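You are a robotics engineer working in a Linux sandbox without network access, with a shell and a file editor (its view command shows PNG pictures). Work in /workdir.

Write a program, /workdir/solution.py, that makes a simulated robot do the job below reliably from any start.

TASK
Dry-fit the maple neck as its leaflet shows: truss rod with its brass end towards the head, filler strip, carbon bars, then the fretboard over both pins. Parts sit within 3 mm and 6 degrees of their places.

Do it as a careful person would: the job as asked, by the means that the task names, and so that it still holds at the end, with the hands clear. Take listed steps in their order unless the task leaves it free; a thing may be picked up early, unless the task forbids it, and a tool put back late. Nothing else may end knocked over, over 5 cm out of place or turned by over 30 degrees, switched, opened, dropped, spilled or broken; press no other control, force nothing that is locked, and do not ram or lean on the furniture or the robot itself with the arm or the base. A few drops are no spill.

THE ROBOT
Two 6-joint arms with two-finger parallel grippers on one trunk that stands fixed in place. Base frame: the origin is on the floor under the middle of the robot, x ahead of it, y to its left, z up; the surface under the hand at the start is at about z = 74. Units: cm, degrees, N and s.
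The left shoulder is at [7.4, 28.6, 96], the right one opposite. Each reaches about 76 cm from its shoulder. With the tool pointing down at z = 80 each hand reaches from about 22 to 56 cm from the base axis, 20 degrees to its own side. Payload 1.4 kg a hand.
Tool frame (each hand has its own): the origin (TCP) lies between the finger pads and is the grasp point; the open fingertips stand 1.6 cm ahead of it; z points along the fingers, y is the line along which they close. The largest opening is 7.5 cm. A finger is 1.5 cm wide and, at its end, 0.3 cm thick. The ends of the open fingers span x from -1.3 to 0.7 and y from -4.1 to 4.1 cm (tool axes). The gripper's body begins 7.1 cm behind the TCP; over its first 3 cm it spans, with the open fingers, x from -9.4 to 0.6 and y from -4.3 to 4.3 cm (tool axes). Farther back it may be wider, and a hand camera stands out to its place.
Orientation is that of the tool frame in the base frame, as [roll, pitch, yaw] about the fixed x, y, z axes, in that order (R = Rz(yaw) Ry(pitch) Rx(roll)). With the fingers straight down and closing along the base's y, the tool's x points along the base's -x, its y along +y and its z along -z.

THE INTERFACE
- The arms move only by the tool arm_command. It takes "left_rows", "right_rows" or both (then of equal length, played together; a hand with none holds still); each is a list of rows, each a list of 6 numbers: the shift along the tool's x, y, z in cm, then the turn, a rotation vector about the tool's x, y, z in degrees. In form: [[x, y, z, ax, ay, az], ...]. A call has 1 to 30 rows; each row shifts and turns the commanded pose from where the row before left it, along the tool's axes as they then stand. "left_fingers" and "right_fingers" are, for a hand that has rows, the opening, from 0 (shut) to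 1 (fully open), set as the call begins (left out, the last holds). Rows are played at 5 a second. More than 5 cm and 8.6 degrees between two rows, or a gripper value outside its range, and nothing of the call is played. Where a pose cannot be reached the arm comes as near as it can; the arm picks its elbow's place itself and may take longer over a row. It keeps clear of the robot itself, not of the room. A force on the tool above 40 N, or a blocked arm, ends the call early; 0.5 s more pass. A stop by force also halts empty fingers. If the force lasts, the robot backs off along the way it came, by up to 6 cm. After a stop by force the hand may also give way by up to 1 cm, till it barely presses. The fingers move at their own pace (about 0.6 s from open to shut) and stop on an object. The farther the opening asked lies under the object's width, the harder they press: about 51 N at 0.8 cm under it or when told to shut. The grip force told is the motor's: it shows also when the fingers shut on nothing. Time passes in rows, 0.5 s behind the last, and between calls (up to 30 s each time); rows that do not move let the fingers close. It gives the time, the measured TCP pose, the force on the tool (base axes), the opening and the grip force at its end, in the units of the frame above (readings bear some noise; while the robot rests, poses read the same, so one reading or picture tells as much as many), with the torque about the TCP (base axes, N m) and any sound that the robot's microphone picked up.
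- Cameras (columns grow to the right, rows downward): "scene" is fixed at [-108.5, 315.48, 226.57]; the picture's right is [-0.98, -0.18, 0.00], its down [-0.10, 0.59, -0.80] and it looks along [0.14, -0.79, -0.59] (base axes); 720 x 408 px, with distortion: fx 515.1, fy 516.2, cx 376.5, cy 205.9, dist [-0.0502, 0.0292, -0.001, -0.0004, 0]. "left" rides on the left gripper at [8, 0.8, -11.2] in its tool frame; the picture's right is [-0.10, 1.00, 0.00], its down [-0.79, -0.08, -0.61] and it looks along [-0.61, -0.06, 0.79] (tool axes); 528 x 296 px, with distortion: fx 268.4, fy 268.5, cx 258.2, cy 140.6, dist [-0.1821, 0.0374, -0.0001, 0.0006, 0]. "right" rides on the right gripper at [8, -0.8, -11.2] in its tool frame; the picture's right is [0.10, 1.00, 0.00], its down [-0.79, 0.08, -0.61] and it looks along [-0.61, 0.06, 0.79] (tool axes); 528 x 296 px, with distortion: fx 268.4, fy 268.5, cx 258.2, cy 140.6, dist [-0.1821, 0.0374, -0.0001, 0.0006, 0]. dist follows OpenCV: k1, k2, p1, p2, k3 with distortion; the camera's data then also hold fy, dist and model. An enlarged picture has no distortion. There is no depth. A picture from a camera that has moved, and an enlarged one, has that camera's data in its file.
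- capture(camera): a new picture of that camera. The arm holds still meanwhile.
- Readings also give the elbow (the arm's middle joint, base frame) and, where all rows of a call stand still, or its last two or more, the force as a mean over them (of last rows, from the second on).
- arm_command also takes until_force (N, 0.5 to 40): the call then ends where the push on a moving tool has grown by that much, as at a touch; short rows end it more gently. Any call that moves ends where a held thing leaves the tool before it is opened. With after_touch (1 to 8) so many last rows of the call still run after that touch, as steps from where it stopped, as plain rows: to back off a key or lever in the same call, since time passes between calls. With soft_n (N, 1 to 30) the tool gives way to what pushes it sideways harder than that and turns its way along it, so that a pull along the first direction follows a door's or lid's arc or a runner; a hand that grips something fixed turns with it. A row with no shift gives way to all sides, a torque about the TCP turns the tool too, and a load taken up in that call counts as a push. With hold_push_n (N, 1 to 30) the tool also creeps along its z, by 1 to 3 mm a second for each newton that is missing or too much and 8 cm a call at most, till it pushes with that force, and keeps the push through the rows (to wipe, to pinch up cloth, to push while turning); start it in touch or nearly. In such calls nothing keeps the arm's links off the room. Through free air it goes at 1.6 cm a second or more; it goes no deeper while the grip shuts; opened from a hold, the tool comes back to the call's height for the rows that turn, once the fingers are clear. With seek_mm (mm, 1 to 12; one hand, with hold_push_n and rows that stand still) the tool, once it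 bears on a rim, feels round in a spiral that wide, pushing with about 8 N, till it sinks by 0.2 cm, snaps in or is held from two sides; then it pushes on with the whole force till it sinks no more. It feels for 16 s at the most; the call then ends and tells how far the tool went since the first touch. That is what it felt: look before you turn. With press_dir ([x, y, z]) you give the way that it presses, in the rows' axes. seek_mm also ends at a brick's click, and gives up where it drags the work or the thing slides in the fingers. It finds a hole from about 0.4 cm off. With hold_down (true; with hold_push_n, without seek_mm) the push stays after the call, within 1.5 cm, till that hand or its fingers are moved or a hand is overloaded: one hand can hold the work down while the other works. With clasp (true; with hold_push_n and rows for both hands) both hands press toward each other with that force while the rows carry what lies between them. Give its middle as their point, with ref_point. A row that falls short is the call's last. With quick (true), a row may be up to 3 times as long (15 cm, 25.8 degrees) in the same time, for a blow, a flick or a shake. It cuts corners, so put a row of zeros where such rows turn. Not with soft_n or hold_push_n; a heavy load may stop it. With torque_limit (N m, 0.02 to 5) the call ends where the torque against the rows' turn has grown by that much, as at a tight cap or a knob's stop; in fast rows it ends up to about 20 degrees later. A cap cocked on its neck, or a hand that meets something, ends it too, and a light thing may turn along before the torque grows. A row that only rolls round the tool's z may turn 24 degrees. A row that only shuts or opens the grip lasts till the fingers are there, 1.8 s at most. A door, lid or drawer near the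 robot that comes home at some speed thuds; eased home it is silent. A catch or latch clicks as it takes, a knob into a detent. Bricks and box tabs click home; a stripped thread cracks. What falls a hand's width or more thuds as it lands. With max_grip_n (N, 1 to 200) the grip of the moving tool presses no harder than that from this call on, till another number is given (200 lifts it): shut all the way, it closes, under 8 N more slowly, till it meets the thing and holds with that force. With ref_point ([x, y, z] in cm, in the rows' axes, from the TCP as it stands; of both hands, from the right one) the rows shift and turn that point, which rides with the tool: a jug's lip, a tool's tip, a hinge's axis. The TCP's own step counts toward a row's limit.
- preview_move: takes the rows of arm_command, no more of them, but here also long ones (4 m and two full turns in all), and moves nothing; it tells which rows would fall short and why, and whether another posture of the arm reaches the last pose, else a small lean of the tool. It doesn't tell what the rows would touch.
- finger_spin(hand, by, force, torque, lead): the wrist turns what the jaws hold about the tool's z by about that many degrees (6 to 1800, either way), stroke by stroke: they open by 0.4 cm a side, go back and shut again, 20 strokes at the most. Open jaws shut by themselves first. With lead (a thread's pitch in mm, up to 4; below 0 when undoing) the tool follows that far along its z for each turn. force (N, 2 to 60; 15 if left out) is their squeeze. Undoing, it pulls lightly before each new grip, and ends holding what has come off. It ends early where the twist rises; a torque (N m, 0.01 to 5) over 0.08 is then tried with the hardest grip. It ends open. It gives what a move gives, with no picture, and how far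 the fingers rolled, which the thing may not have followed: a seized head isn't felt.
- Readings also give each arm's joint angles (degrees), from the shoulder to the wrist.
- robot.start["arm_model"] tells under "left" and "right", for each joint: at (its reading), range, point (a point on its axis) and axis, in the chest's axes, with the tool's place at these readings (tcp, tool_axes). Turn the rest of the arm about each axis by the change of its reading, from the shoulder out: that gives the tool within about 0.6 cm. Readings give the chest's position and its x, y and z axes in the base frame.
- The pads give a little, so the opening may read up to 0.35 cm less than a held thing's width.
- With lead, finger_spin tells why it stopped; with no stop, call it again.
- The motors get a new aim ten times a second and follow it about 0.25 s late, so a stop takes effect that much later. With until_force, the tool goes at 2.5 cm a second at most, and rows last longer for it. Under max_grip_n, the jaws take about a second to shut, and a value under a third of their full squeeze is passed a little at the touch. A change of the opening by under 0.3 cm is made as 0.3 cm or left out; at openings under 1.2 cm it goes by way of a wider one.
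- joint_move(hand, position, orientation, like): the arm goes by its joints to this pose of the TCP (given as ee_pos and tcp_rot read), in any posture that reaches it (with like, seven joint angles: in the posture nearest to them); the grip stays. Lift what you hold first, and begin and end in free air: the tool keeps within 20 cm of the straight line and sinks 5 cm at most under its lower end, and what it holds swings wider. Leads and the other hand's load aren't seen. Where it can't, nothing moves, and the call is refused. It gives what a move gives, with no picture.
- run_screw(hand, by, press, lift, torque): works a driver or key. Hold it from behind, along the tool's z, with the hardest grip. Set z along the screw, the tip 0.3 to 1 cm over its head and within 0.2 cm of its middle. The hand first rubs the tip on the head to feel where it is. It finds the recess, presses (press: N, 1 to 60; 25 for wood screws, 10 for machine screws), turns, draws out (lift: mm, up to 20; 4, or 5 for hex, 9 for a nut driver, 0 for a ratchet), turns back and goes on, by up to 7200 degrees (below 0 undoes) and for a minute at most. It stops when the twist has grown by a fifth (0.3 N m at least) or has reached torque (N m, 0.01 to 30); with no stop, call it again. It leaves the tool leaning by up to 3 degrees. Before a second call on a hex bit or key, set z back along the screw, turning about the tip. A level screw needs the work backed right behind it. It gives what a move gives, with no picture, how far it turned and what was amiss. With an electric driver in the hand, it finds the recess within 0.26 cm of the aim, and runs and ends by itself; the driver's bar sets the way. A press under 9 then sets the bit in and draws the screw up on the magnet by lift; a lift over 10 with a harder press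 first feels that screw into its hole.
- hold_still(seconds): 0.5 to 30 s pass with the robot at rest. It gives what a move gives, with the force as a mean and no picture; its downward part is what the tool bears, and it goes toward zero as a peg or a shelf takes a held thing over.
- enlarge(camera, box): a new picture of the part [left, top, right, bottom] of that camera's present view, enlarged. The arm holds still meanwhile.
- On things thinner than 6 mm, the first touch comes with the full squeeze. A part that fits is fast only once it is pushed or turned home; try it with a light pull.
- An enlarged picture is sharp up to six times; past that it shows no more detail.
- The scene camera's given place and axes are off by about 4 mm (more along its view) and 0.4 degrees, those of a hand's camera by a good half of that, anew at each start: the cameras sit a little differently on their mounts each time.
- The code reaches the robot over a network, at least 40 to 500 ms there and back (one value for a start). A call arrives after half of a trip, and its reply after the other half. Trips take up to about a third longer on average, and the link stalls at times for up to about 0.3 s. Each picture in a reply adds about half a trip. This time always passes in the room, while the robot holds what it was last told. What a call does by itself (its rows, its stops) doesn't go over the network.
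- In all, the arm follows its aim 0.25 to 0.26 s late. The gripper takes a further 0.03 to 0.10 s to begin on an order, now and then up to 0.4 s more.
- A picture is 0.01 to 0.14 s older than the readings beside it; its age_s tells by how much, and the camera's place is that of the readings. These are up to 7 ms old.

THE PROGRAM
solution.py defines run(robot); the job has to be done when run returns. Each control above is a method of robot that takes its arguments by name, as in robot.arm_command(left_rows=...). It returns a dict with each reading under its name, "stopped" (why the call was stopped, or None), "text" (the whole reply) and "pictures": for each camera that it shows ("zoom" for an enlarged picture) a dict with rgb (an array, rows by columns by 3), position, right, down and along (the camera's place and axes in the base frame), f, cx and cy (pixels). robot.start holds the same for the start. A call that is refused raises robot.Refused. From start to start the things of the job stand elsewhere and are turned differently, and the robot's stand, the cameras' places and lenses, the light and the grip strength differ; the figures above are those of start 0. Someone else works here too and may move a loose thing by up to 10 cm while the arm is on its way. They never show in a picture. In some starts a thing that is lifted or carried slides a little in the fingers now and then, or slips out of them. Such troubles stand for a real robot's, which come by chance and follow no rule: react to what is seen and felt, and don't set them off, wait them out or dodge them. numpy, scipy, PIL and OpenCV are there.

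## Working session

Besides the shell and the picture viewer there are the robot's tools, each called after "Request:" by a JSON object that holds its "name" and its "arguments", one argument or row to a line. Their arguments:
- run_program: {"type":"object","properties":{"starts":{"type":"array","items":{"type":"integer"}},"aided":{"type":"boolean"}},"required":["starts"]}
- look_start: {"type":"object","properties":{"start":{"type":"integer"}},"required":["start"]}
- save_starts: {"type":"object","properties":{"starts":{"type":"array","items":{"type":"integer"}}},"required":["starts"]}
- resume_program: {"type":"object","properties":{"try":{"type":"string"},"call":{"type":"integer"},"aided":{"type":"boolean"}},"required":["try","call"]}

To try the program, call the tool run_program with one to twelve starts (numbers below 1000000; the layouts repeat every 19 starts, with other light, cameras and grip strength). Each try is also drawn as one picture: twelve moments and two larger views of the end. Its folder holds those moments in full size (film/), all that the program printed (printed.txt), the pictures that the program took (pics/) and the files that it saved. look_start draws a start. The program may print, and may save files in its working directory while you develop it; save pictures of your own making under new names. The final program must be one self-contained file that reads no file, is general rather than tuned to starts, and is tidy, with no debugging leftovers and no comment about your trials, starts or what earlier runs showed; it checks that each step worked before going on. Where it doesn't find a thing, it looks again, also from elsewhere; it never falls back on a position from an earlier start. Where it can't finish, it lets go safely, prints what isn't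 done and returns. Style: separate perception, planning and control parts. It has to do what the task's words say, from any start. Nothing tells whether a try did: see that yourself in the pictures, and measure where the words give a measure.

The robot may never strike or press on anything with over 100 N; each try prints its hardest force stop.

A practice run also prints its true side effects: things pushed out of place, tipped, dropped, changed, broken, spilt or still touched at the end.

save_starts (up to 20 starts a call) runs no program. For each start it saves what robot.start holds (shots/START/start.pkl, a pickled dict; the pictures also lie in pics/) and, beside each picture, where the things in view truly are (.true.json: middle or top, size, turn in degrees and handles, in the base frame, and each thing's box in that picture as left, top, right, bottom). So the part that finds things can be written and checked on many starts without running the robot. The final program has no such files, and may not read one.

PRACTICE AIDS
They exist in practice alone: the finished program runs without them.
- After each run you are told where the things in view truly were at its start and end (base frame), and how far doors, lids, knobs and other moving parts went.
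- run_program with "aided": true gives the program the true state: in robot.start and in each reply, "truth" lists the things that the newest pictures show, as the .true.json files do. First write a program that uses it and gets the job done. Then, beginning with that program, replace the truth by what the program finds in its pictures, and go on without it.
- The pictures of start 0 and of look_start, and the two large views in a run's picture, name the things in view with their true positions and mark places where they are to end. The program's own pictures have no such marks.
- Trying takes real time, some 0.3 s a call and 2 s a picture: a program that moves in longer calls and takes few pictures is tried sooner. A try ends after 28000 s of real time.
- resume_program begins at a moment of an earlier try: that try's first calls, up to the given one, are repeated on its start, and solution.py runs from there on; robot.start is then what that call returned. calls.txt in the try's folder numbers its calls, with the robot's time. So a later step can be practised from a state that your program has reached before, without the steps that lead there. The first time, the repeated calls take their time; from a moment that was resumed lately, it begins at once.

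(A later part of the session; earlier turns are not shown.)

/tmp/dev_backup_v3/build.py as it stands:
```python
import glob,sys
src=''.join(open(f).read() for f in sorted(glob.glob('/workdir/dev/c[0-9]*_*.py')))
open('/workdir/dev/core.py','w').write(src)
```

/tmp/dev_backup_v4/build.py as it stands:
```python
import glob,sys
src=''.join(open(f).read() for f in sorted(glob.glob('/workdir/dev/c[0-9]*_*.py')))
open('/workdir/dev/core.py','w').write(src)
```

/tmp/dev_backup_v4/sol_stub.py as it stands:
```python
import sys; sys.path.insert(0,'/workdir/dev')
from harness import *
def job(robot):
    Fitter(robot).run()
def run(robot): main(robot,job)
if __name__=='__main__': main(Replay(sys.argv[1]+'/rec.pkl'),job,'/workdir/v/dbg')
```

```bash
cd /workdir; python3 dev/build.py; cp dev/sol_stub.py solution.py; cat dev/harness.py; cat dev/c9_job.py
```

```text
import pickle,time,os,sys,traceback
import numpy as np, cv2
import core
from core import *
from dbg import *
np.set_printoptions(suppress=True,linewidth=170,precision=2)
class Rec:
    def __init__(s,robot): s.r=robot; s.start=robot.start; s.Refused=robot.Refused; s.log=[]; s.clock=0
    def __getattr__(s,n):
        def f(**k):
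            r=getattr(s.r,n)(**k); s.clock=r.get('clock',s.clock); e=dict(r)
            if 'pictures' in e: e['pictures']={c:{**p,'rgb':cv2.imencode('.png',np.asarray(p['rgb']))[1]} for c,p in e['pictures'].items()}
            s.log.append((n,k,e)); s.last=r
            if r.get('sound') or (n=='arm_command' and any(w in r['text'] for w in('sound','short','thud'))): print('   TEXT',[l for l in r['text'].split('\n') if any(w in l for w in('sound','short','thud'))])
            return r
        return f
    def save(s): pickle.dump((dict(s.start),s.log),open('rec.pkl','wb'))
def load(path):
    st,log=pickle.load(open(path,'rb'))
    for n,k,e in log:
        for p in e.get('pictures',{}).values(): p['rgb']=cv2.imdecode(p['rgb'],1)
    return st,log
class Replay:
    def __init__(s,path): s.start,s.log=load(path); s.i=0; s.Refused=ValueError; s.clock=0
    def __getattr__(s,n):
        def f(**k):
            if s.i>=len(s.log): raise SystemExit('replay over')
            m,kk,e=s.log[s.i]; s.i+=1
            if m!=n: raise SystemExit(f'replay diverged at {s.i}: {m} vs {n}')
            s.clock=e.get('clock',s.clock); s.last=e; return e
        return f
    def save(s): pass
class Dbg: n=0; cur=None; robot=None; dir='dbg'
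def flush():
    c=Dbg.cur
    if c: cv2.imwrite(f'{Dbg.dir}/{c["n"]:03d}.jpg',overlay(c['p'],c['S'],1,c['t'])); print('   pic',c['t']+c['x'])
    Dbg.cur=None
def say(*a): flush(); print('[%5.1f]'%Dbg.robot.clock,*a,flush=True)
def tell(*a): say(*a); print('[%5.1f]'%Dbg.robot.clock,*a,file=Dbg.out)
def caller():
    f=sys._getframe(2); n=[]
    while f and f.f_code.co_name not in('run','fit'): n.append(f.f_code.co_name); f=f.f_back
    return '/'.join(x for x in n[::-1] if x!='steer')
def install(robot,d='dbg'):
    Dbg.robot=robot; Dbg.dir=d; os.makedirs(d,exist_ok=True); core.say=say; core.tell=tell; core.caller=caller
    take,match,absorb,follow=Belief.take,Belief.match,Belief.absorb,Driver.follow
    def t(s,h,data):
        flush(); p=take(s,h,data); Dbg.n+=1; Dbg.cur=dict(n=Dbg.n,p=p,S=[],t=f'{Dbg.n} {h[0]} z{p.focal[0]/268:.1f}',x=''); return p
    def m(s,h,b,*a,**k):
        r=match(s,h,b,*a,**k); c=Dbg.cur
        if c and r is not None and r.picture is c['p'] and len(c['S'])<8: c['S'].append(r); c['t']+=f' {b.kind[:4]} {r.count}/{r.quality:.2f}'+(f'/{r.end_quality:.2f}' if r.end_quality>=0 and b.kind!='neck' else '')
        return r
    def ab(s,h,b,sm):
        T0=s.relative(h,b)[0]; tool=inverse(T0)@inverse(s.mount(h)); absorb(s,h,b,sm); d=inverse(T0)@s.relative(h,b)[0]
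        q=np.zeros(3) if b.holder else tool[:3,3]; e=apply(d,q)-q; w=np.degrees(turn_of(d))
        if Dbg.cur and (abs(e).max()>.12 or abs(w).max()>.35): Dbg.cur['x']+=f' |{b.name.split()[-1][:4]} {e} {w}'
    def fo(s,h,P,speed,*a,**k):
        flush(); q0=s.belief.joints(h)
        try: return follow(s,h,P,speed,*a,**k)
        finally:
            A=s.belief.arms[h]; q=s.belief.joints(h); e=A.chain.forward(q)[:3,3]-A.chain.forward(np.array(P[-1]))[:3,3]
            if hasattr(robot,'last'): print(f'   go {h[0]} {robot.clock:.0f}s #{len(robot.log)}',A.told[:3,3].round(1),'dq',np.degrees(P[-1]-q0).round(1),'eq',np.degrees(q-P[-1]).round(1),'e',e,'F',robot.last.get(h+'_ft_force'),'gap',A.gap)
    Belief.take,Belief.match,Belief.absorb,Driver.follow=t,m,ab,fo
def main(robot,fn,d='dbg'):
    r=robot if isinstance(robot,Replay) else Rec(robot); install(r,d); t=time.time(); Dbg.out=sys.stdout
    if not isinstance(robot,Replay): sys.stdout=open('log.txt','w')
    try: fn(r)
    except BaseException as e: say(traceback.format_exc()); tb=traceback.extract_tb(e.__traceback__); tell('EXC',repr(e),[(f.name,f.lineno) for f in tb[-6:]])
    flush(); r.save(); sys.stdout.flush(); sys.stdout=Dbg.out; print('real',round(time.time()-t),'sim',r.clock,'at',time.strftime('%H:%M:%S'))


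# ======================================================================================
# The job: one hand works on a part while the other hand's camera watches one of its ends
# ======================================================================================

class Handling:
    def __init__(self, scout, part, hand):
        self.scout, self.belief, self.planner, self.driver = scout, scout.belief, scout.planner, scout.driver
        self.neck, self.part, self.hand, self.watcher = scout.neck, part, hand, other(hand)
        self.end = 1  # the sign of the part's x at the watched end

    def face(self, pose):
        """Chooses the end that the watcher can reach best when the part has this pose."""
        shoulder = self.belief.arms[self.watcher].chain.points[0]
        self.end = int(np.sign(apply(inverse(pose), shoulder + 20 * X_AXIS)[0]))

    def post(self, hand, pose, end, others):
        """Brings this hand's camera to where it sees one end of the part aslant."""
        targets = apply(pose, end * (self.part.length / 2 - np.array([[1], [-2], [-5], [6], [11]])) * X_AXIS)
        bearings = heading(pose) + (end < 0) * np.pi + rad([70, -70])
        elevation = 50 if self.part.kind == "board" else 40
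        return self.driver.travel_to_any(hand, self.planner.viewpoints(hand, targets, bearings, others, 23, elevation))

    def watch(self, hand, end, span):
        """An enlarged picture of one end of the part."""
        return self.scout.look(hand, [self.part], apply(self.belief.pose(self.part), self.part.end_patch(end, span)))[0]

    def peek(self):
        """An enlarged picture of the part at the fingers, from the working hand."""
        tool = inverse(self.belief.pose(self.part)) @ self.belief.tool(self.hand)
        points = [(tool[0, 3] + np.sign(tool[0, 0]) * x, y, 0) for x in (0, 2, 4, 5.5) for y in (-3.6, 3.6)]
        return self.scout.look(self.hand, [self.part], apply(self.belief.pose(self.part), points))[0]

    def look_closely(self):
        """Measures the part with both cameras, first widely, then closely; tells whether it was there."""
        verdicts = [self.scout.look(hand, [self.part])[0] for hand in (self.watcher, self.hand)]
        verdicts.append(self.watch(self.watcher, self.end, 8))
        say('see', verdicts)
        return any(verdicts) and verdicts[-1] not in (ABSENT, ENDLESS)

    def check_hold(self):
        if not self.belief.in_fingers(self.hand, self.part):
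            raise Trouble(f"the {self.part.name} is not in the fingers")

    def lose(self):
        self.belief.forget(self.part)
        raise Trouble(f"the {self.part.name} is no longer where it was")


class Reaching(Handling):
    """Brings the fingers to a pose in the frame of a part that lies at rest."""

    def arrive(self, goal, opening):
        belief, part, way = self.belief, self.part, np.array([self.over(goal, 6), self.over(goal, 0)])
        self.driver.travel(self.hand, way[0], opening)
        self.face(belief.pose(part))
        self.post(self.watcher, belief.pose(part), self.end, way)
        belief.loosen(part, (0.3, 0.1, 0.02, 0.3, 0.03, 0.3))
        if not self.look_closely():
            self.lose()

    def miss(self, goal):
        """How far the fingertips are from their goal, in the part's axes."""
        tool = inverse(self.belief.pose(self.part)) @ self.belief.tool(self.hand)
        return apply(tool, TIP_Z * Z_AXIS) - apply(goal, TIP_Z * Z_AXIS)

    def over(self, goal, height):
        return self.planner.over(self.hand, self.belief.pose(self.part) @ goal, height)

    def reach_down(self, goal, opening, within, roll=0.0):
        """Stops short till the fingers are sure to pass the part, which has this roll as seen from where they come.

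        The joints stick, so each try ends a little elsewhere; the later ones are judged more mildly.
        Fingers that come to stand on something go up again, and close in as far as the part allows.
        """
        part, height = self.part, 1.5
        for mildness in np.linspace(0.85, 2.1, 9):
            droop = self.driver.droop[self.hand].copy()
            self.driver.approach(self.hand, self.over(goal, height), opening)
            if not self.peek():
                self.lose()
            miss = rotation(roll * X_AXIS) @ self.miss(goal)
            say('grasp miss', miss)
            if (np.abs(miss) < mildness * np.array(within)).all():
                return
            held_up = height == 0 and miss[2] > 0.3
            height = 1.5 if held_up or abs(miss[1]) > 2 * mildness * within[1] else 0
            if held_up:
                self.driver.droop[self.hand] = droop
                opening = opening if part is self.neck else min(opening, max(opening - 0.7, part.width + LEAST_SPARE))
        raise Cramped(f"the fingers did not get to the {part.name}")

    def sweep(self, shifts):
        """Moves the fingers through these shifts from where they are, in the base's axes."""
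        path = self.planner.posture(self.hand, pose_of(np.eye(3), shifts) @ self.belief.tool(self.hand))
        self.driver.step_by(self.hand, path - self.belief.joints(self.hand))

    def push(self, shift):
        """Moves the fingers straight on by so much in the part's axes."""
        self.sweep(np.outer([0.5, 1], self.belief.pose(self.part)[:3, :3] @ shift))


class Drag(Reaching):
    """Presses the shut fingertips on a strip and drags it aside, away from what it lies against."""

    def run(self, touch, aside):
        self.arrive(touch, 0)
        self.reach_down(touch, 0, (1, 0.12, 0.2), roll_of(self.belief.pose(self.part)))
        self.sweep(np.outer([0, 1, 2], aside) - 0.9 * Z_AXIS)
        say('dragged', self.miss(touch))
        self.driver.lift(self.hand, 6)


class Swing(Reaching):
    """Pulls one side of the board nearer with the shut fingers."""

    def run(self, point, hook, swung):
        belief, part, hand, far = self.belief, self.part, self.hand, np.sign(point[1])
        self.arrive(hook, 0)
        self.reach_down(hook, 0, (0.8, 0.3, 0.25))
        for gap in (HOOK_GAP + far * self.miss(hook)[1], 0.1, 0.1):
            pull = far * (point[1] - apply(inverse(belief.pose(part)) @ swung, (*point, 0))[1])
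            if pull < 0.3:
                break
            self.push(-far * (pull + gap) * Y_AXIS)
            belief.put(part, swung, (0.5, 0.5, 0.03, 0.5, 0.05, 2))
            if not self.look_closely():
                self.lose()
            say('swung', pull, (inverse(swung) @ belief.pose(part))[:3, 3], np.degrees(turn_of(inverse(swung) @ belief.pose(part))))
        self.driver.lift(hand, 5)


class Nudge(Reaching):
    """Shifts a strip that lies too far along its channel. The fingers go by the neck, as the strip hardly shows."""

    def __init__(self, scout, strip):
        super().__init__(scout, scout.neck, HANDS[0])
        self.strip = strip

    def lose(self):
        raise Trouble("the neck does not show")

    def come_down(self, place, asides, opening, within):
        self.hand, goal = self.planner.choose_touch(self.strip.seat * (1, 1, 0) + place, asides)
        if self.hand is None:
            raise Trouble(f"the {self.strip.name} is out of reach")
        self.watcher = other(self.hand)
        self.arrive(goal, FULL_GAP)
        self.reach_down(goal, opening, within)
        return goal

    def draw(self, end):
        """Pinches an end that rests on the wood beyond the channel, and draws it back till it can drop in."""
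        opening = self.strip.width + SPARES[0]
        goal = self.come_down((end * (self.strip.length / 2 - 4.5), 0, 0), [0], opening, (0.5, 0.25, 0.1))
        self.driver.fingers(self.hand, 0)
        say('pinched', self.belief.arms[self.hand].gap, self.miss(goal))
        self.push(-1.5 * end * X_AXIS)
        say('drawn', self.belief.arms[self.hand].gap, self.miss(goal))
        self.driver.relax(self.hand)
        self.driver.fingers(self.hand, opening)
        self.driver.lift(self.hand, 6)

    def poke(self, slide):
        """One open finger dips into the pocket at the head, and pushes the filler toward the heel."""
        aside = FULL_GAP / 2 + 0.17
        goal = self.come_down((self.strip.length / 2 + slide + 1.3, 0, -0.36), (-aside, aside), FULL_GAP, (0.3, 0.14, 0.1))
        for gap in (0.4 + self.miss(goal)[0], *[0] * 6):
            say('poke %.2f' % slide, self.miss(goal))
            self.push(-self.miss(goal) * (0, 1, 1) - (gap + 0.8 * slide) * X_AXIS)
            self.peek()
            self.watch(self.watcher, self.end, 8)
            slide = self.scout.slide_in_channel(self.watcher, self.strip, self.end)
            if not slide > 0.12:
                break
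        say('poke %.2f' % slide, self.miss(goal))
        self.push(0.5 * X_AXIS + 0.2 * Z_AXIS)
        self.driver.lift(self.hand, 6)


class Pick(Reaching):
    def run(self, grip, righting):
        """Picks the part up. Tells False, and leaves it, if it turns out to lie the other way round."""
        belief, driver, part, hand = self.belief, self.driver, self.part, self.hand
        self.arrive(righting @ grip, FULL_GAP)
        if part.kind == "rod" and self.scout.shows_brass(self.watcher, part, self.end) == (self.end < 0):
            belief.reframe(part, turned_about(SLEEVE_X * X_AXIS, rotation(np.pi * Z_AXIS)))
            belief.loosen(part, (0.3, 0, 0, 0, 0, 0))
            return False
        leaning = abs(roll_of(righting))
        goal = righting @ raised(grip, -min(0.5 * leaning, 0.2))  # the pads have to get under a leaning strip's corner
        spare = self.planner.tightness(part, belief.pose(part) @ goal[None])[1][0]
        if part.disturbed and part.kind != "board":  # it may lie close to another strip
            spare = SPARES[-1]
        within = (0.5, 0.3 if part.kind == "board" else 0.2 - 0.1 * leaning, 0.15 * part.size[2])
        self.reach_down(goal, part.width + spare + leaning, within, roll_of(belief.pose(part)))
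        driver.fingers(hand, 0)
        belief.reframe(part, righting)
        belief.loosen(part, (0, 0, 0.3 * leaning, 0, 0, 0))
        self.check_grip()
        self.take_hold()
        part.source = belief.tool(hand)
        self.peek()
        driver.lift_part(part, 6)
        self.check_hold()
        belief.loosen(part, (0.1, 0.02, 0.05, 0.5, 1.0, 0.3))
        self.peek()
        self.look_closely()
        say(part.name, 'in hand', belief.arms[hand].gap, (inverse(belief.local(part)) @ inverse(grip))[:3, 3], np.degrees(turn_of(belief.local(part) @ grip)))
        return True

    def check_grip(self):
        part, thickness = self.part, self.belief.thickness(self.hand)
        say('thickness %.2f' % thickness)
        self.belief.feel(self.hand, part)
        if thickness > 0.3 and abs(thickness - part.width) > (0.87 if part.kind == "board" else 0.1):
            raise Cramped(f"the {part.name} is caught by its corners, or another part with it")
< truncated lines 288-453 >
...  self.driver.fingers(self.hand, FULL_GAP)

    def lay_down(self):
        """Lays the part back where this hand took it up, or else on the neck."""
        on_neck = self.slanted((0, 0.7, 0.3, 0.7, 0.3)) @ inverse(self.belief.local(self.part))
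        for tool in [on_neck] if self.part.source is None else [self.part.source, on_neck]:
            with contextlib.suppress(Trouble):
                self.driver.travel(self.hand, self.planner.over(self.hand, tool, 5))
                self.driver.approach(self.hand, self.planner.over(self.hand, tool, 0.1))
                break
        self.let_go()


class StripPlacing(Placing):
    def run(self):
        where = np.array([-0.45 * self.lead, 0, 0.65, 0, 1.0])
        self.carry(where)
        for width in (0.2, 0.3, 0.4):
            self.hover(where)
            if self.enter(where, width) and self.butt() and self.sink():
                return self.let_go()
            tell('retry', self.part.kind)
            self.withdraw()
        raise Trouble(f"the {self.part.name} did not go into its channel")

    def enter(self, where, width):
        """Dips the leading end into the channel, short of the channel's end. Swaying, it finds the gap."""
        self.settle(where - (0, 0, 0.3, 0, 0), self.ENTERING, (0.45, 0.12, 0.4, 0.15, 1))
        self.steer(self.off(where - (0, 0, 1.15, 0, 0.3)), self.ENTERING, np.outer(self.ZIGZAG, (0, width, 0, 0, 0)))
        return self.standing()[0, 2] < -0.25

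    def butt(self):
        """The rod and the bars fill their channels, so they are pushed against the wall at their leading end."""
        if self.part.kind == "filler":
            return True
        where = (0.35 * self.lead, 0, -0.65, 0, self.tips_below() + 0.8)
        for _ in range(4):
            self.steer(self.off(where) * (1, 0, 1, 1, 1), self.POISED)
            along, _, end = self.standing()[0]
            if end > -0.1 or self.lead * along > 0:
                break
        return end < -0.1

    def sink(self):
        """Lowers the strip till the fingertips stand on the neck. Its leading end stays down and guides the rest in.

        The wrist levels the strip even if the shoulder sticks, so no step is longer than that end is deep.
        """
        filler = self.part.kind == "filler"
        for leeway in np.linspace(0.11, 0.19, 9):
            deepest = self.tips_below()
            (along, _, end), (_, _, middle), (_, _, far) = self.standing()
            if end > -0.03:
                break
            down, astray = middle < min(deepest + 0.2, -0.04), filler and abs(along) > leeway
            if down and not astray and far < (0.15 if filler else -0.1):
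                return True
            end_goal = np.clip(1.5 * deepest, -0.6, -0.22) if down and not astray else -0.6
            # Friction holds a strip back while the fingertips stand on the neck, so they come up to shift it.
            shift = self.off((0, 0, end_goal, 0, deepest + (0.4 if astray else -0.15)))
            shift[:2] = shift[0] if filler else 0.12 * self.lead, 0
            shift[4] = max(shift[4], min(end + 0.15, -0.15))
            self.steer(shift, self.SINKING)
        return False

    def inspect(self):
        """Whether the strip lies in its channel, which of its ends stand out, and how far it has slid toward the head."""
        scout, part, pose = self.scout, self.part, self.belief.pose(self.neck) @ frame(self.part.seat)
        self.belief.put(part, pose, (0.1, 0.03, 0.03, 1, 0.1, 0.1))
        if part.kind == "rod" and not scout.shows_from_above(self.hand, part):
            return False, [], 0
        seen, proud, slides = [], [], []
        for hand, end in ((self.watcher, self.end), (self.hand, -self.end)):
            self.post(hand, pose, end, self.belief.joints(other(hand)))
            scout.look(hand)
            self.watch(hand, end, 6)
            seen.append(scout.shows_in_channel(hand, part))
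            proud += [] if scout.lies_flush(hand, part) else [end]
            slides += [scout.slide_in_channel(hand, part, end)] if part.kind == "filler" else []
        there = part.kind == "rod" or (any(seen) and False not in seen)
        tell(part.kind, self.hand[0], 'there', there, 'proud', proud, np.array(slides))
        return there, proud, 0 if np.isnan(slides).all() else np.nanmean(slides)

    def check(self):
        """Whether the strip that has left the fingers lies in its place, or can be nudged there."""
        self.part.fitted = True
        there, proud, slide = self.inspect()
        for leeway in (0.18, 0.18, 0.22):
            if there and len(proud) == 1:
                Nudge(self.scout, self.part).draw(proud[0])
            elif there and not proud and slide > leeway:
                Nudge(self.scout, self.part).poke(slide)
            else:
                break
            there, proud, slide = self.inspect()
        if not there or proud or slide > 0.3:
            self.belief.forget(self.part)
        return self.part.fitted


class BoardPlacing(Placing):
    ON_PIN = PIN_HEIGHT - 0.25   # an end that has got lower than this has its pin in its hole
    OFF_PIN = PIN_HEIGHT - 0.16  # and has it there till it is higher than this

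    def run(self):
        if self.tips_below() > 0.15:
            return self.set_down()
        above = np.array([0, 0, PIN_HEIGHT + 0.55, 0, PIN_HEIGHT + 0.8])
        self.carry(above)
        self.driver.approach(self.hand, self.posture_for(above, 1.2))  # the arm learns how far the load draws it down
        for short, width in ((0.25, 0.15), (0.12, 0.25), (0.35, 0.25), (0.18, 0.35)):
            where = above - (short * self.lead, 0, 0, 0, 0)
            self.hover(where)
            if self.first_pin(where, width) and self.second_pin():
                return self.let_go()
            tell('retry board')
            self.withdraw()
        raise Trouble("the fretboard did not go over its pins")

    def first_pin(self, where, width):
        """Lowers the leading end on its pin, short of the hole. Pressed down it slides on, and swaying it finds the hole."""
        self.settle(where - (0, 0, 0.3, 0, 0), (0.07, 0.05, 0.2, 0.1, 0.6), (0.12, 0.1, 0.25, 0.2, 1))
        sways = np.outer(np.r_[self.ZIGZAG[:4], self.ZIGZAG], (0, width, 0, 0, 0))
        shift = self.off(where - (0, 0, where[2] + 0.1, 0, 0.3))
        for _ in range(3):
            self.steer(shift, (0.08, 0.06, 0.15, 0.15, 0.6), sways)
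            if self.standing()[0, 2] < self.ON_PIN:
                return True
            shift = self.off(where * (0, 0, 0, 0, 0.8)) * (1, 1, 0, 1, 1) - (0, 0, 0.15, 0, 0)
        return False

    def second_pin(self):
        """Swings the board about the first pin while its other end comes down."""
        for width in (0.12, 0.2, 0.25):
            self.settle((0, 0, 0.1, 0, 0.7), self.POISED, (1, 1, 1, 0.06, 0.5))
            if self.standing()[0, 2] > self.OFF_PIN:
                break
            self.steer(self.off((0, 0, -0.1, 0, -0.15)) * (0, 0, 1, 1, 1), self.SINKING, np.outer(self.ZIGZAG, (0, 0, 0, width, 0)))
            if (self.standing()[::2, 2] < (self.OFF_PIN, self.ON_PIN)).all():
                return True
        return False

    def set_down(self):
        """Lays the board on the neck beside its place, on one pin and overhanging, to be gripped anew."""
        y = -0.5 * self.planner.outward()
        x = 2.2 * np.sign(PINS[np.argmax(y * PINS[:, 1]), 0])
        self.carry((x, y, 1.6, y, 1.6))
        self.hover((x, y, 1.6, y, 1.6))
        for _ in range(3):
            self.steer(self.off((x, y, 0.1, y, 0.1)), self.SINKING)
            if self.standing()[1, 2] < PIN_HEIGHT:
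                break
        self.let_go()

    def check(self):
        """Whether the board that has left the fingers lies on the neck with both pins in its holes."""
        if self.part.anchor is None:
            return False
        self.belief.loosen(self.part, (0.1, 0.1, 0.2, 2, 0.5, 0.3))
        seen = self.look_closely()
        if self.post(self.hand, self.belief.pose(self.part), -self.end, self.belief.joints(self.watcher)):
            self.scout.look(self.hand, [self.part])
            self.watch(self.hand, -self.end, 8)
        tell('left', seen, self.standing().ravel())
        return seen and np.abs(self.standing()).max() < 0.25


class Fitter:
    ATTEMPTS = 18

    def __init__(self, robot):
        self.neck = Body("neck", "neck", [neck_shape()], (NECK_LENGTH, 5.35, NECK_HEIGHT))
        rod, filler, bar = np.array([(43.3, 0.62, 0.95), (40.6, 0.6, 0.6), (37.0, 0.5, 0.95)])
        bar_shapes = [strip_shape(*bar), strip_shape(*bar[[0, 2, 1]])]
        self.parts = [
            Body("truss rod", "rod", [rod_shape(*rod), rod_shape(*rod[[0, 2, 1]])], rod, (1.2, 0, -0.65), 0.4),
            Body("filler strip", "filler", [strip_shape(*filler)], filler, (-0.08, 0, -0.05), 0.23),
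            Body("first carbon bar", "bar", bar_shapes, bar, (0, SIDE_CHANNEL_Y, -0.05), 0.38),
            Body("second carbon bar", "bar", bar_shapes, bar, (0, -SIDE_CHANNEL_Y, -0.05), 0.38),
            Body("fretboard", "board", [board_shape(True), board_shape(False)], (NECK_LENGTH, 5.25, 0.6), (0, 0, 0.6), 0.52, -0.95)]
        self.belief = Belief(robot.start, [self.neck, *self.parts])
        self.planner = Planner(self.belief, self.neck)
        self.driver = Driver(robot, self.belief, self.planner)
        self.scout = Scout(self.belief, self.planner, self.driver, self.neck)
        self.swung = False
        self.cramped = False  # the last try found no room beside a part that had fallen
        self.drag_sides = itertools.cycle((0, 1, 0, -1))

    def fetch(self, part):
        if part.anchor is None:
            self.scout.find(part)
        if part.kind == "board":
            self.swing(part)
        elif self.cramped:
            self.drag(part)
        for _ in range(2):
            pose = self.belief.pose(part)
            righting = self.planner.righting(part, pose)
            _, hand, grip = self.planner.choose_grip(part, pose @ righting)
            if hand is None:
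                raise Cramped(f"the {part.name} is out of reach")
            say(part.name, hand, self.belief.pose(part)[:3, 3], 'grip', grip[:3, 3], np.degrees(turn_of(grip @ inverse(frame(turn=pointing_down(np.pi * (grip[0, 0] > 0)))))))
            self.planner.failed[hand].append(self.planner.posture(hand, pose @ righting @ grip))
            if Pick(self.scout, part, hand).run(grip, righting):
                return
        raise Trouble(f"it does not show which way the {part.name} points")

    def ready(self, part):
        """Gets the part upright into a hand that can set it on its seat."""
        if part.holder is None:
            self.fetch(part)
        for _ in range(2):
            if part.overturned or not (part.kind == "board" or self.planner.reaches_seat(part)):
                tell('PASS', part.name, part.holder, part.overturned)
                plan = self.planner.choose_pass(part)
                if plan is None:
                    Placing(self.scout, part).lay_down()
                    raise Trouble(f"the {part.name} cannot be passed to the other hand")
                hold, change, grip = plan
                Passing(self.scout, part, change).run(hold, grip)
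        self.planner.failed = {hand: [] for hand in HANDS}

    def swing(self, board):
        """Draws the board nearer, once, if it lies far away."""
        point, swung = (None, None) if self.swung else self.planner.choose_swing(board)
        hand, hook = self.planner.choose_hook(board, point) if point else (None, None)
        if hand:
            say('swing', hand, self.belief.pose(board)[:3, 3], (inverse(self.belief.pose(self.neck)) @ self.belief.pose(board))[:3, 3], swung[:3, 3])
            Swing(self.scout, board, hand).run(point, hook, swung)
            self.swung = True

    def drag(self, strip):
        """Drags a strip away from the jig. One that has met another strip is dragged every other time, to either side in turn."""
        neck = self.belief.pose(self.neck)
        y = (inverse(neck) @ self.belief.pose(strip))[1, 3]
        aside = np.sign(y) * (1 if abs(y) < JIG_HALF_WIDTH + 2 else next(self.drag_sides)) * neck[:3, 1]
        hand, touch = self.planner.choose_drag(strip, aside)
        self.cramped = False
        if hand and aside.any():
            tell('DRAG', hand, round(y, 2), touch[:3, 3], np.degrees(roll_of(touch)).round())
            Drag(self.scout, strip, hand).run(touch, aside)
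            self.belief.forget(strip)
            self.stand_back()
            self.scout.find(strip)

    def recover(self, part):
        """After a trouble the hands get clear of the things. A part that is not in the fingers has to be found anew."""
        if part.holder:
            self.belief.feel(part.holder, part)
        if not (part.holder and self.belief.in_fingers(part.holder, part)):
            self.belief.forget(part)
        for hand in HANDS:
            if self.belief.tool(hand)[2, 3] < TABLE_Z + NECK_HEIGHT + 5:
                with contextlib.suppress(Trouble):
                    if part.holder == hand:
                        self.driver.lift_part(part, 4)
                    else:
                        self.driver.fingers(hand, self.belief.arms[hand].gap + 1.2)
                        self.driver.lift(hand, 6)
        if part.anchor is None:
            self.stand_back()

    def stand_back(self):
        for hand in sorted(HANDS, key=lambda hand: -self.belief.tool(hand)[2, 3]):
            with contextlib.suppress(Trouble):
                self.driver.make_way(hand, self.belief.joints(other(hand)))

    def fit(self, part):
        placing, reason, self.cramped = None, "it did not stay in its place", False
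        for _ in range(self.ATTEMPTS):
            try:
                if placing is None or part.overturned:
                    self.ready(part)
                    placing = (BoardPlacing if part.kind == "board" else StripPlacing)(self.scout, part)
                if part.holder:
                    placing.run()
                if placing.check():
                    return
                placing = None
            except Trouble as trouble:
                tell('TROUBLE', trouble)
                reason, self.cramped = trouble, isinstance(trouble, Cramped) and part.disturbed and placing is None
                self.recover(part)
        if part.holder:
            Placing(self.scout, part).lay_down()
        raise Trouble(reason)

    def run(self):
        remaining = list(self.parts)
        try:
            self.scout.find_neck()
            while remaining:
                self.fit(remaining[0])
                remaining.pop(0)
        except Trouble as trouble:
            print(f"Not fitted: {', '.join(part.name for part in remaining)} ({trouble}).")
        self.stand_back()


def run(robot):
    Fitter(robot).run()
```

Request:
{"name": "run_program", "arguments": {
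  "starts": [0,1,10,12,14,15,4,5],
  "aided": true
}}

```text
start 0: the program ran to its end; ended at 417 s after 362 calls; force stops 0; side effects: none; picture: runs/063_start0/film.png
truly, at the start (base frame, cm): truss rod middle [30.7, -10.5, 75.7], turned -96.0 degrees; mahogany filler strip middle [24.7, -9.8, 75.5], turned -96.0 degrees; carbon bar middle [27.7, -10.3, 75.7], turned -96.0 degrees; carbon bar middle [33.6, -11.7, 75.7], turned -96.0 degrees; slotted fretboard middle [56.1, 0.8, 75.5], turned -87.0 degrees; strip rest middle [29.2, -10.0, 74.7], turned -96.0 degrees; tuner bushing middle [26.5, 35.5, 75.6], turned -5.0 degrees; fretboard rest middle [56.1, 0.8, 74.6], turned -87.0 degrees; tuner bushing middle [26.5, 38.7, 75.6], turned -22.0 degrees; tuner bushing middle [26.5, 41.9, 75.6], turned -39.0 degrees; bushing block middle [26.5, 43.5, 74.8], turned -90.0 degrees; slotted bone nut middle [31.8, 43.5, 74.5], turned -86.0 degrees
truly, at the end (base frame, cm): slotted fretboard middle [44.0, 0.0, 77.7], turned -90.0 degrees; bushing block middle [26.5, 43.5, 74.8], turned -90.0 degrees; strip rest middle [28.9, -10.0, 74.7], turned -96.0 degrees; gold tuner middle [28.6, 64.4, 76.0], turned -95.0 degrees; fretboard rest middle [56.1, 0.7, 74.6], turned -87.0 degrees
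[ 73.6] rod r there True proud [] []
[154.8] filler r there True proud [] [-0.06 -0.08]
[231.3] bar l there True proud [] []
[282.5] retry bar
[297.8] retry bar
[328.7] bar l there True proud [] []
[411.5] left True [-0.03  0.01  0.06 -0.03 -0.01  0.07 -0.03 -0.03  0.07]
real 572 sim 416.7 at 15:17:23

start 1: the program ran to its end; ended at 509 s after 332 calls; force stops 0; side effects: none; picture: runs/063_start1/film.png
truly, at the start (base frame, cm): truss rod middle [31.2, -19.8, 75.7], turned -137.0 degrees; mahogany filler strip middle [27.1, -15.4, 75.5], turned -137.0 degrees; carbon bar middle [29.1, -17.7, 75.7], turned -137.0 degrees; carbon bar middle [32.6, -22.6, 75.7], turned -137.0 degrees; slotted fretboard middle [44.4, -41.7, 75.5], turned -135.0 degrees; fretboard rest middle [44.4, -41.7, 74.6], turned -135.0 degrees; strip rest middle [30.4, -18.5, 74.7], turned -137.0 degrees; neck leaflet middle [57.5, -50.6, 87.3], turned -134.0 degrees; tuner bushing middle [50.9, 6.4, 75.6], turned -50.0 degrees; tuner bushing middle [53.2, 8.6, 75.6], turned -67.0 degrees; tuner bushing middle [55.4, 10.9, 75.6], turned -84.0 degrees; bushing block middle [56.6, 12.0, 74.8], turned -135.0 degrees; tuner bushing middle [57.7, 13.2, 75.6], turned -101.0 degrees; slotted bone nut middle [60.3, 8.3, 74.5], turned -131.0 degrees; tuner bushing middle [60.0, 15.4, 75.6], turned -118.0 degrees
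truly, at the end (base frame, cm): slotted fretboard middle [38.2, -31.1, 77.7], turned -135.0 degrees; strip rest middle [30.3, -18.4, 74.7], turned -136.0 degrees; fretboard rest middle [44.4, -41.7, 74.6], turned -135.0 degrees; tuner bushing middle [50.9, 6.4, 75.6], turned -50.0 degrees; tuner bushing middle [53.2, 8.6, 75.6], turned -67.0 degrees; neck leaflet middle [57.5, -50.6, 87.3], turned -134.0 degrees; tuner bushing middle [55.4, 10.9, 75.6], turned -84.0 degrees; tuner bushing middle [57.7, 13.2, 75.6], turned -101.0 degrees; bushing block middle [56.6, 12.0, 74.8], turned -135.0 degrees; tuner bushing middle [60.0, 15.4, 75.6], turned -118.0 degrees; tuner bushing middle [62.2, 17.7, 75.6], turned -135.0 degrees
[111.9] rod r there True proud [] []
[216.7] filler r there True proud [] [-0.1  -0.08]
[298.6] bar r there True proud [] []
[389.4] bar r there True proud [] []
[500.1] left True [ 0.03 -0.05  0.07  0.03  0.01  0.07  0.03  0.07  0.07]
real 626 sim 508.8 at 15:18:16

start 10: the program ran to its end; ended at 509 s after 321 calls; force stops 0; side effects: none; picture: runs/063_start10/film.png
truly, at the start (base frame, cm): truss rod middle [31.8, -23.0, 75.7], turned -95.0 degrees; mahogany filler strip middle [25.8, -22.5, 75.5], turned -95.0 degrees; carbon bar middle [28.8, -22.9, 75.7], turned -95.0 degrees; carbon bar middle [34.7, -24.1, 75.7], turned -95.0 degrees; slotted fretboard middle [56.1, -12.9, 75.5], turned -88.0 degrees; strip rest middle [30.3, -22.6, 74.7], turned -95.0 degrees; tuner bushing middle [26.5, 20.5, 75.6], turned -5.0 degrees; tuner bushing middle [26.5, 23.7, 75.6], turned -22.0 degrees; tuner bushing middle [26.5, 26.9, 75.6], turned -39.0 degrees; fretboard rest middle [56.1, -12.9, 74.6], turned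 -88.0 degrees; bushing block middle [26.5, 28.5, 74.8], turned -90.0 degrees; slotted bone nut middle [31.8, 28.5, 74.5], turned -86.0 degrees; tuner bushing middle [26.5, 30.1, 75.6], turned -56.0 degrees; tuner bushing middle [26.5, 33.3, 75.6], turned -73.0 degrees
truly, at the end (base frame, cm): slotted fretboard middle [44.0, -15.0, 77.7], turned -90.0 degrees; bushing block middle [26.5, 28.5, 74.8], turned -90.0 degrees; strip rest middle [30.2, -22.6, 74.7], turned -94.0 degrees; neck rest middle [54.0, 47.7, 75.0], turned -90.0 degrees; fretted mahogany neck middle [54.0, 48.5, 77.3], turned -90.0 degrees; fretboard rest middle [56.2, -12.9, 74.6], turned -87.0 degrees
[103.3] rod r there True proud [] []
[213.6] filler r there True proud [] [-0.04 -0.04]
[301.1] bar r there True proud [] []
[400.3] bar r there True proud [] []
[501.3] left True [-0.05 -0.02  0.13 -0.04 -0.01  0.07 -0.04 -0.    0.02]
real 591 sim 508.6 at 15:18:10

start 12: the program ran to its end; ended at 471 s after 367 calls; force stops 0; side effects: none; picture: runs/063_start12/film.png
truly, at the start (base frame, cm): truss rod middle [30.3, -17.3, 75.7], turned -91.0 degrees; mahogany filler strip middle [24.3, -17.1, 75.5], turned -91.0 degrees; carbon bar middle [27.3, -17.3, 75.7], turned -91.0 degrees; carbon bar middle [33.3, -18.2, 75.7], turned -91.0 degrees; slotted fretboard middle [55.8, -10.9, 75.5], turned -89.0 degrees; strip rest middle [28.8, -16.9, 74.7], turned -91.0 degrees; tuner bushing middle [26.5, 25.5, 75.6], turned -5.0 degrees; tuner bushing middle [26.5, 28.7, 75.6], turned -22.0 degrees; tuner bushing middle [26.5, 31.9, 75.6], turned -39.0 degrees; bushing block middle [26.5, 33.5, 74.8], turned -90.0 degrees; fretboard rest middle [55.8,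 -10.9, 74.6], turned -89.0 degrees; slotted bone nut middle [31.8, 33.5, 74.5], turned -86.0 degrees; tuner bushing middle [26.5, 35.1, 75.6], turned -56.0 degrees; tuner bushing middle [26.5, 38.3, 75.6], turned -73.0 degrees
truly, at the end (base frame, cm): slotted fretboard middle [44.0, -10.0, 77.7], turned -90.0 degrees; bushing block middle [26.5, 33.5, 74.8], turned -90.0 degrees; strip rest middle [28.9, -16.9, 74.7], turned -91.0 degrees; fretboard rest middle [55.7, -10.9, 74.6], turned -89.0 degrees; neck rest middle [54.0, 52.6, 75.0], turned -90.0 degrees; fretted mahogany neck middle [54.0, 53.4, 77.3], turned -90.0 degrees
[ 77.7] rod r there True proud [] []
[156.6] filler r there True proud [] [0.02 0.02]
[237.9] bar r there True proud [] []
[317.1] bar r there True proud [] []
[388.4] left True [ 2.15 -0.79  0.09  2.16 -0.67  0.39  2.17 -0.56  0.69]
[465.5] left True [-0.04 -0.01  0.07 -0.04 -0.01  0.06 -0.04 -0.    0.05]
real 617 sim 471.0 at 15:18:08

start 14: the program ran to its end; ended at 418 s after 314 calls; force stops 0; side effects: none; picture: runs/063_start14/film.png
truly, at the start (base frame, cm): truss rod middle [30.5, -7.9, 75.7], turned -97.0 degrees; mahogany filler strip middle [24.6, -7.1, 75.5], turned -97.0 degrees; carbon bar middle [27.6, -7.6, 75.7], turned -97.0 degrees; carbon bar middle [33.4, -9.2, 75.7], turned -97.0 degrees; slotted fretboard middle [56.1, -4.4, 75.5], turned -90.0 degrees; strip rest middle [29.1, -7.4, 74.7], turned -97.0 degrees; fretboard rest middle [56.1, -4.4, 74.6], turned -90.0 degrees; slotted bone nut middle [31.8, 38.5, 74.5], turned -86.0 degrees; bushing block middle [26.5, 38.5, 74.8], turned -90.0 degrees; neck leaflet middle [72.3, -11.2, 87.3], turned -92.0 degrees
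truly, at the end (base frame, cm): slotted fretboard middle [44.0, -5.1, 77.7], turned -90.0 degrees; bushing block middle [26.5, 38.5, 74.8], turned -90.0 degrees; strip rest middle [29.0, -7.4, 74.7], turned -97.0 degrees; gold tuner middle [28.6, 59.4, 76.0], turned -95.0 degrees; fretboard rest middle [56.1, -4.4, 74.6], turned -90.0 degrees; gold tuner middle [28.7, 64.8, 76.0], turned -78.0 degrees
[ 76.5] rod r there True proud [] []
[144.8] filler l there True proud [] [-0.04 -0.04]
[230.6] bar r there True proud [] []
[308.2] bar r there True proud [] []
[412.6] left True [0.07 0.   0.09 0.07 0.01 0.08 0.07 0.01 0.07]
real 515 sim 418.3 at 15:16:51

start 15: the program ran to its end; ended at 943 s after 633 calls; force stops 0; side effects: none; picture: runs/063_start15/film.png
truly, at the start (base frame, cm): truss rod middle [31.9, -14.9, 75.7], turned -86.0 degrees; mahogany filler strip middle [25.9, -15.3, 75.5], turned -86.0 degrees; carbon bar middle [28.9, -15.2, 75.7], turned -86.0 degrees; carbon bar middle [34.9, -15.6, 75.7], turned -86.0 degrees; slotted fretboard middle [54.6, -18.1, 75.5], turned -88.0 degrees; strip rest middle [30.4, -14.7, 74.7], turned -86.0 degrees; tuner bushing middle [26.5, 25.5, 75.6], turned -5.0 degrees; tuner bushing middle [26.5, 28.7, 75.6], turned -22.0 degrees; tuner bushing middle [26.5, 31.9, 75.6], turned -39.0 degrees; fretboard rest middle [54.6, -18.1, 74.6], turned -88.0 degrees; bushing block middle [26.5, 33.5, 74.8], turned -90.0 degrees; slotted bone nut middle [31.8, 33.5, 74.5], turned -86.0 degrees; tuner bushing middle [26.5, 35.1, 75.6], turned -56.0 degrees
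truly, at the end (base frame, cm): slotted fretboard middle [44.0, -10.0, 77.7], turned -90.0 degrees; bushing block middle [26.5, 33.5, 74.8], turned -90.0 degrees; strip rest middle [29.9, -14.6, 74.7], turned -87.0 degrees; fretboard rest middle [54.7, -18.1, 74.6], turned -88.0 degrees; neck rest middle [54.0, 52.7, 75.0], turned -90.0 degrees; fretted mahogany neck middle [54.0, 53.5, 77.3], turned -90.0 degrees
[ 47.1] TROUBLE the right arm did not finish a move: stopped in row 5 (right hand): the held thing left the tool; the commanded pose is now the measured one
[129.1] TROUBLE the fingers did not get to the truss rod
[171.5] DRAG right -6.33 [-0.05 -0.03  1.9 ] 178.0
[278.2] TROUBLE the fingers did not get to the truss rod
[321.5] DRAG right -6.49 [-0.05 -0.02  1.9 ] 178.0
[434.8] TROUBLE the truss rod is not in the fingers
[497.2] PASS truss rod left True
[581.0] rod r there True proud [] []
[673.3] filler r there True proud [] [-0.1 -0.1]
[749.5] bar r there True proud [] []
[841.1] bar r there True proud [] []
[937.3] left True [ 0.05  0.    0.07  0.05 -0.    0.06  0.05 -0.01  0.05]
real 1028 sim 943.2 at 15:25:25

start 4: the program ran to its end; ended at 481 s after 375 calls; force stops 0; side effects: none; picture: runs/063_start4/film.png
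truly, at the start (base frame, cm): truss rod middle [39.5, -3.1, 75.7], turned -40.0 degrees; mahogany filler strip middle [35.6, -7.7, 75.5], turned -40.0 degrees; carbon bar middle [37.6, -5.5, 75.7], turned -40.0 degrees; carbon bar middle [42.0, -1.4, 75.7], turned -40.0 degrees; slotted fretboard middle [46.4, 25.9, 75.5], turned -48.0 degrees; strip rest middle [38.2, -4.1, 74.7], turned -40.0 degrees; fretboard rest middle [46.4, 25.9, 74.6], turned -48.0 degrees; neck leaflet middle [61.3, 33.3, 87.3], turned -44.0 degrees
truly, at the end (base frame, cm): slotted fretboard middle [38.2, 16.9, 77.7], turned -45.0 degrees; fretboard rest middle [46.4, 25.9, 74.6], turned -48.0 degrees; strip rest middle [38.2, -4.1, 74.7], turned -40.0 degrees; neck leaflet middle [61.3, 33.3, 87.3], turned -44.0 degrees; bushing block middle [-5.0, 35.4, 74.8], turned -45.0 degrees
[ 55.6] TROUBLE the left arm did not finish a move: stopped in row 6 (left hand): the held thing left the tool; the commanded pose is now the measured one
[152.8] rod l there True proud [] []
[232.7] filler l there True proud [] [0. 0.]
[306.3] bar l there True proud [] []
[365.9] bar l there True proud [] []
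[438.6] retry board
[473.3] left True [ 0.06 -0.04  0.09  0.06 -0.02  0.05  0.07  0.01  0.01]
real 606 sim 481.3 at 15:18:24

start 5: the program ran to its end; ended at 525 s after 446 calls; force stops 0; side effects: none; picture: runs/063_start5/film.png
truly, at the start (base frame, cm): truss rod middle [40.7, -17.2, 75.7], turned -83.0 degrees; mahogany filler strip middle [34.7, -17.9, 75.5], turned -83.0 degrees; carbon bar middle [37.7, -17.6, 75.7], turned -83.0 degrees; carbon bar middle [43.8, -17.6, 75.7], turned -83.0 degrees; slotted fretboard middle [65.0, -15.0, 75.5], turned -91.0 degrees; strip rest middle [39.2, -17.0, 74.7], turned -83.0 degrees; tuner bushing middle [36.5, 25.5, 75.6], turned -5.0 degrees; tuner bushing middle [36.5, 28.7, 75.6], turned -22.0 degrees; tuner bushing middle [36.5, 31.9, 75.6], turned -39.0 degrees; fretboard rest middle [65.0, -15.0, 74.6], turned -91.0 degrees; bushing block middle [36.5, 33.5, 74.8], turned -90.0 degrees; tuner bushing middle [36.5, 35.1, 75.6], turned -56.0 degrees; slotted bone nut middle [41.8, 33.5, 74.5], turned -86.0 degrees
truly, at the end (base frame, cm): slotted fretboard middle [54.1, -10.0, 77.7], turned -90.0 degrees; tuner bushing middle [36.5, 25.5, 75.6], turned -5.0 degrees; bushing block middle [36.5, 33.5, 74.8], turned -90.0 degrees; strip rest middle [39.0, -17.0, 74.7], turned -83.0 degrees; slotted bone nut middle [41.8, 33.5, 74.5], turned -86.0 degrees
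[ 83.2] rod r there True proud [] []
[166.9] filler r there True proud [] [-0.06 -0.06]
[216.2] retry bar
[249.4] bar r there True proud [] []
[316.9] bar r there True proud [] []
[403.9] left True [ 2.24 -0.42  0.09  2.23 -0.61  0.38  2.21 -0.81  0.67]
[452.6] left True [ 2.23 -0.21  0.13  2.22 -0.32  0.41  2.21 -0.43  0.69]
[517.7] left True [0.02 0.01 0.1  0.02 0.05 0.07 0.02 0.08 0.05]
real 683 sim 524.5 at 15:19:14
```

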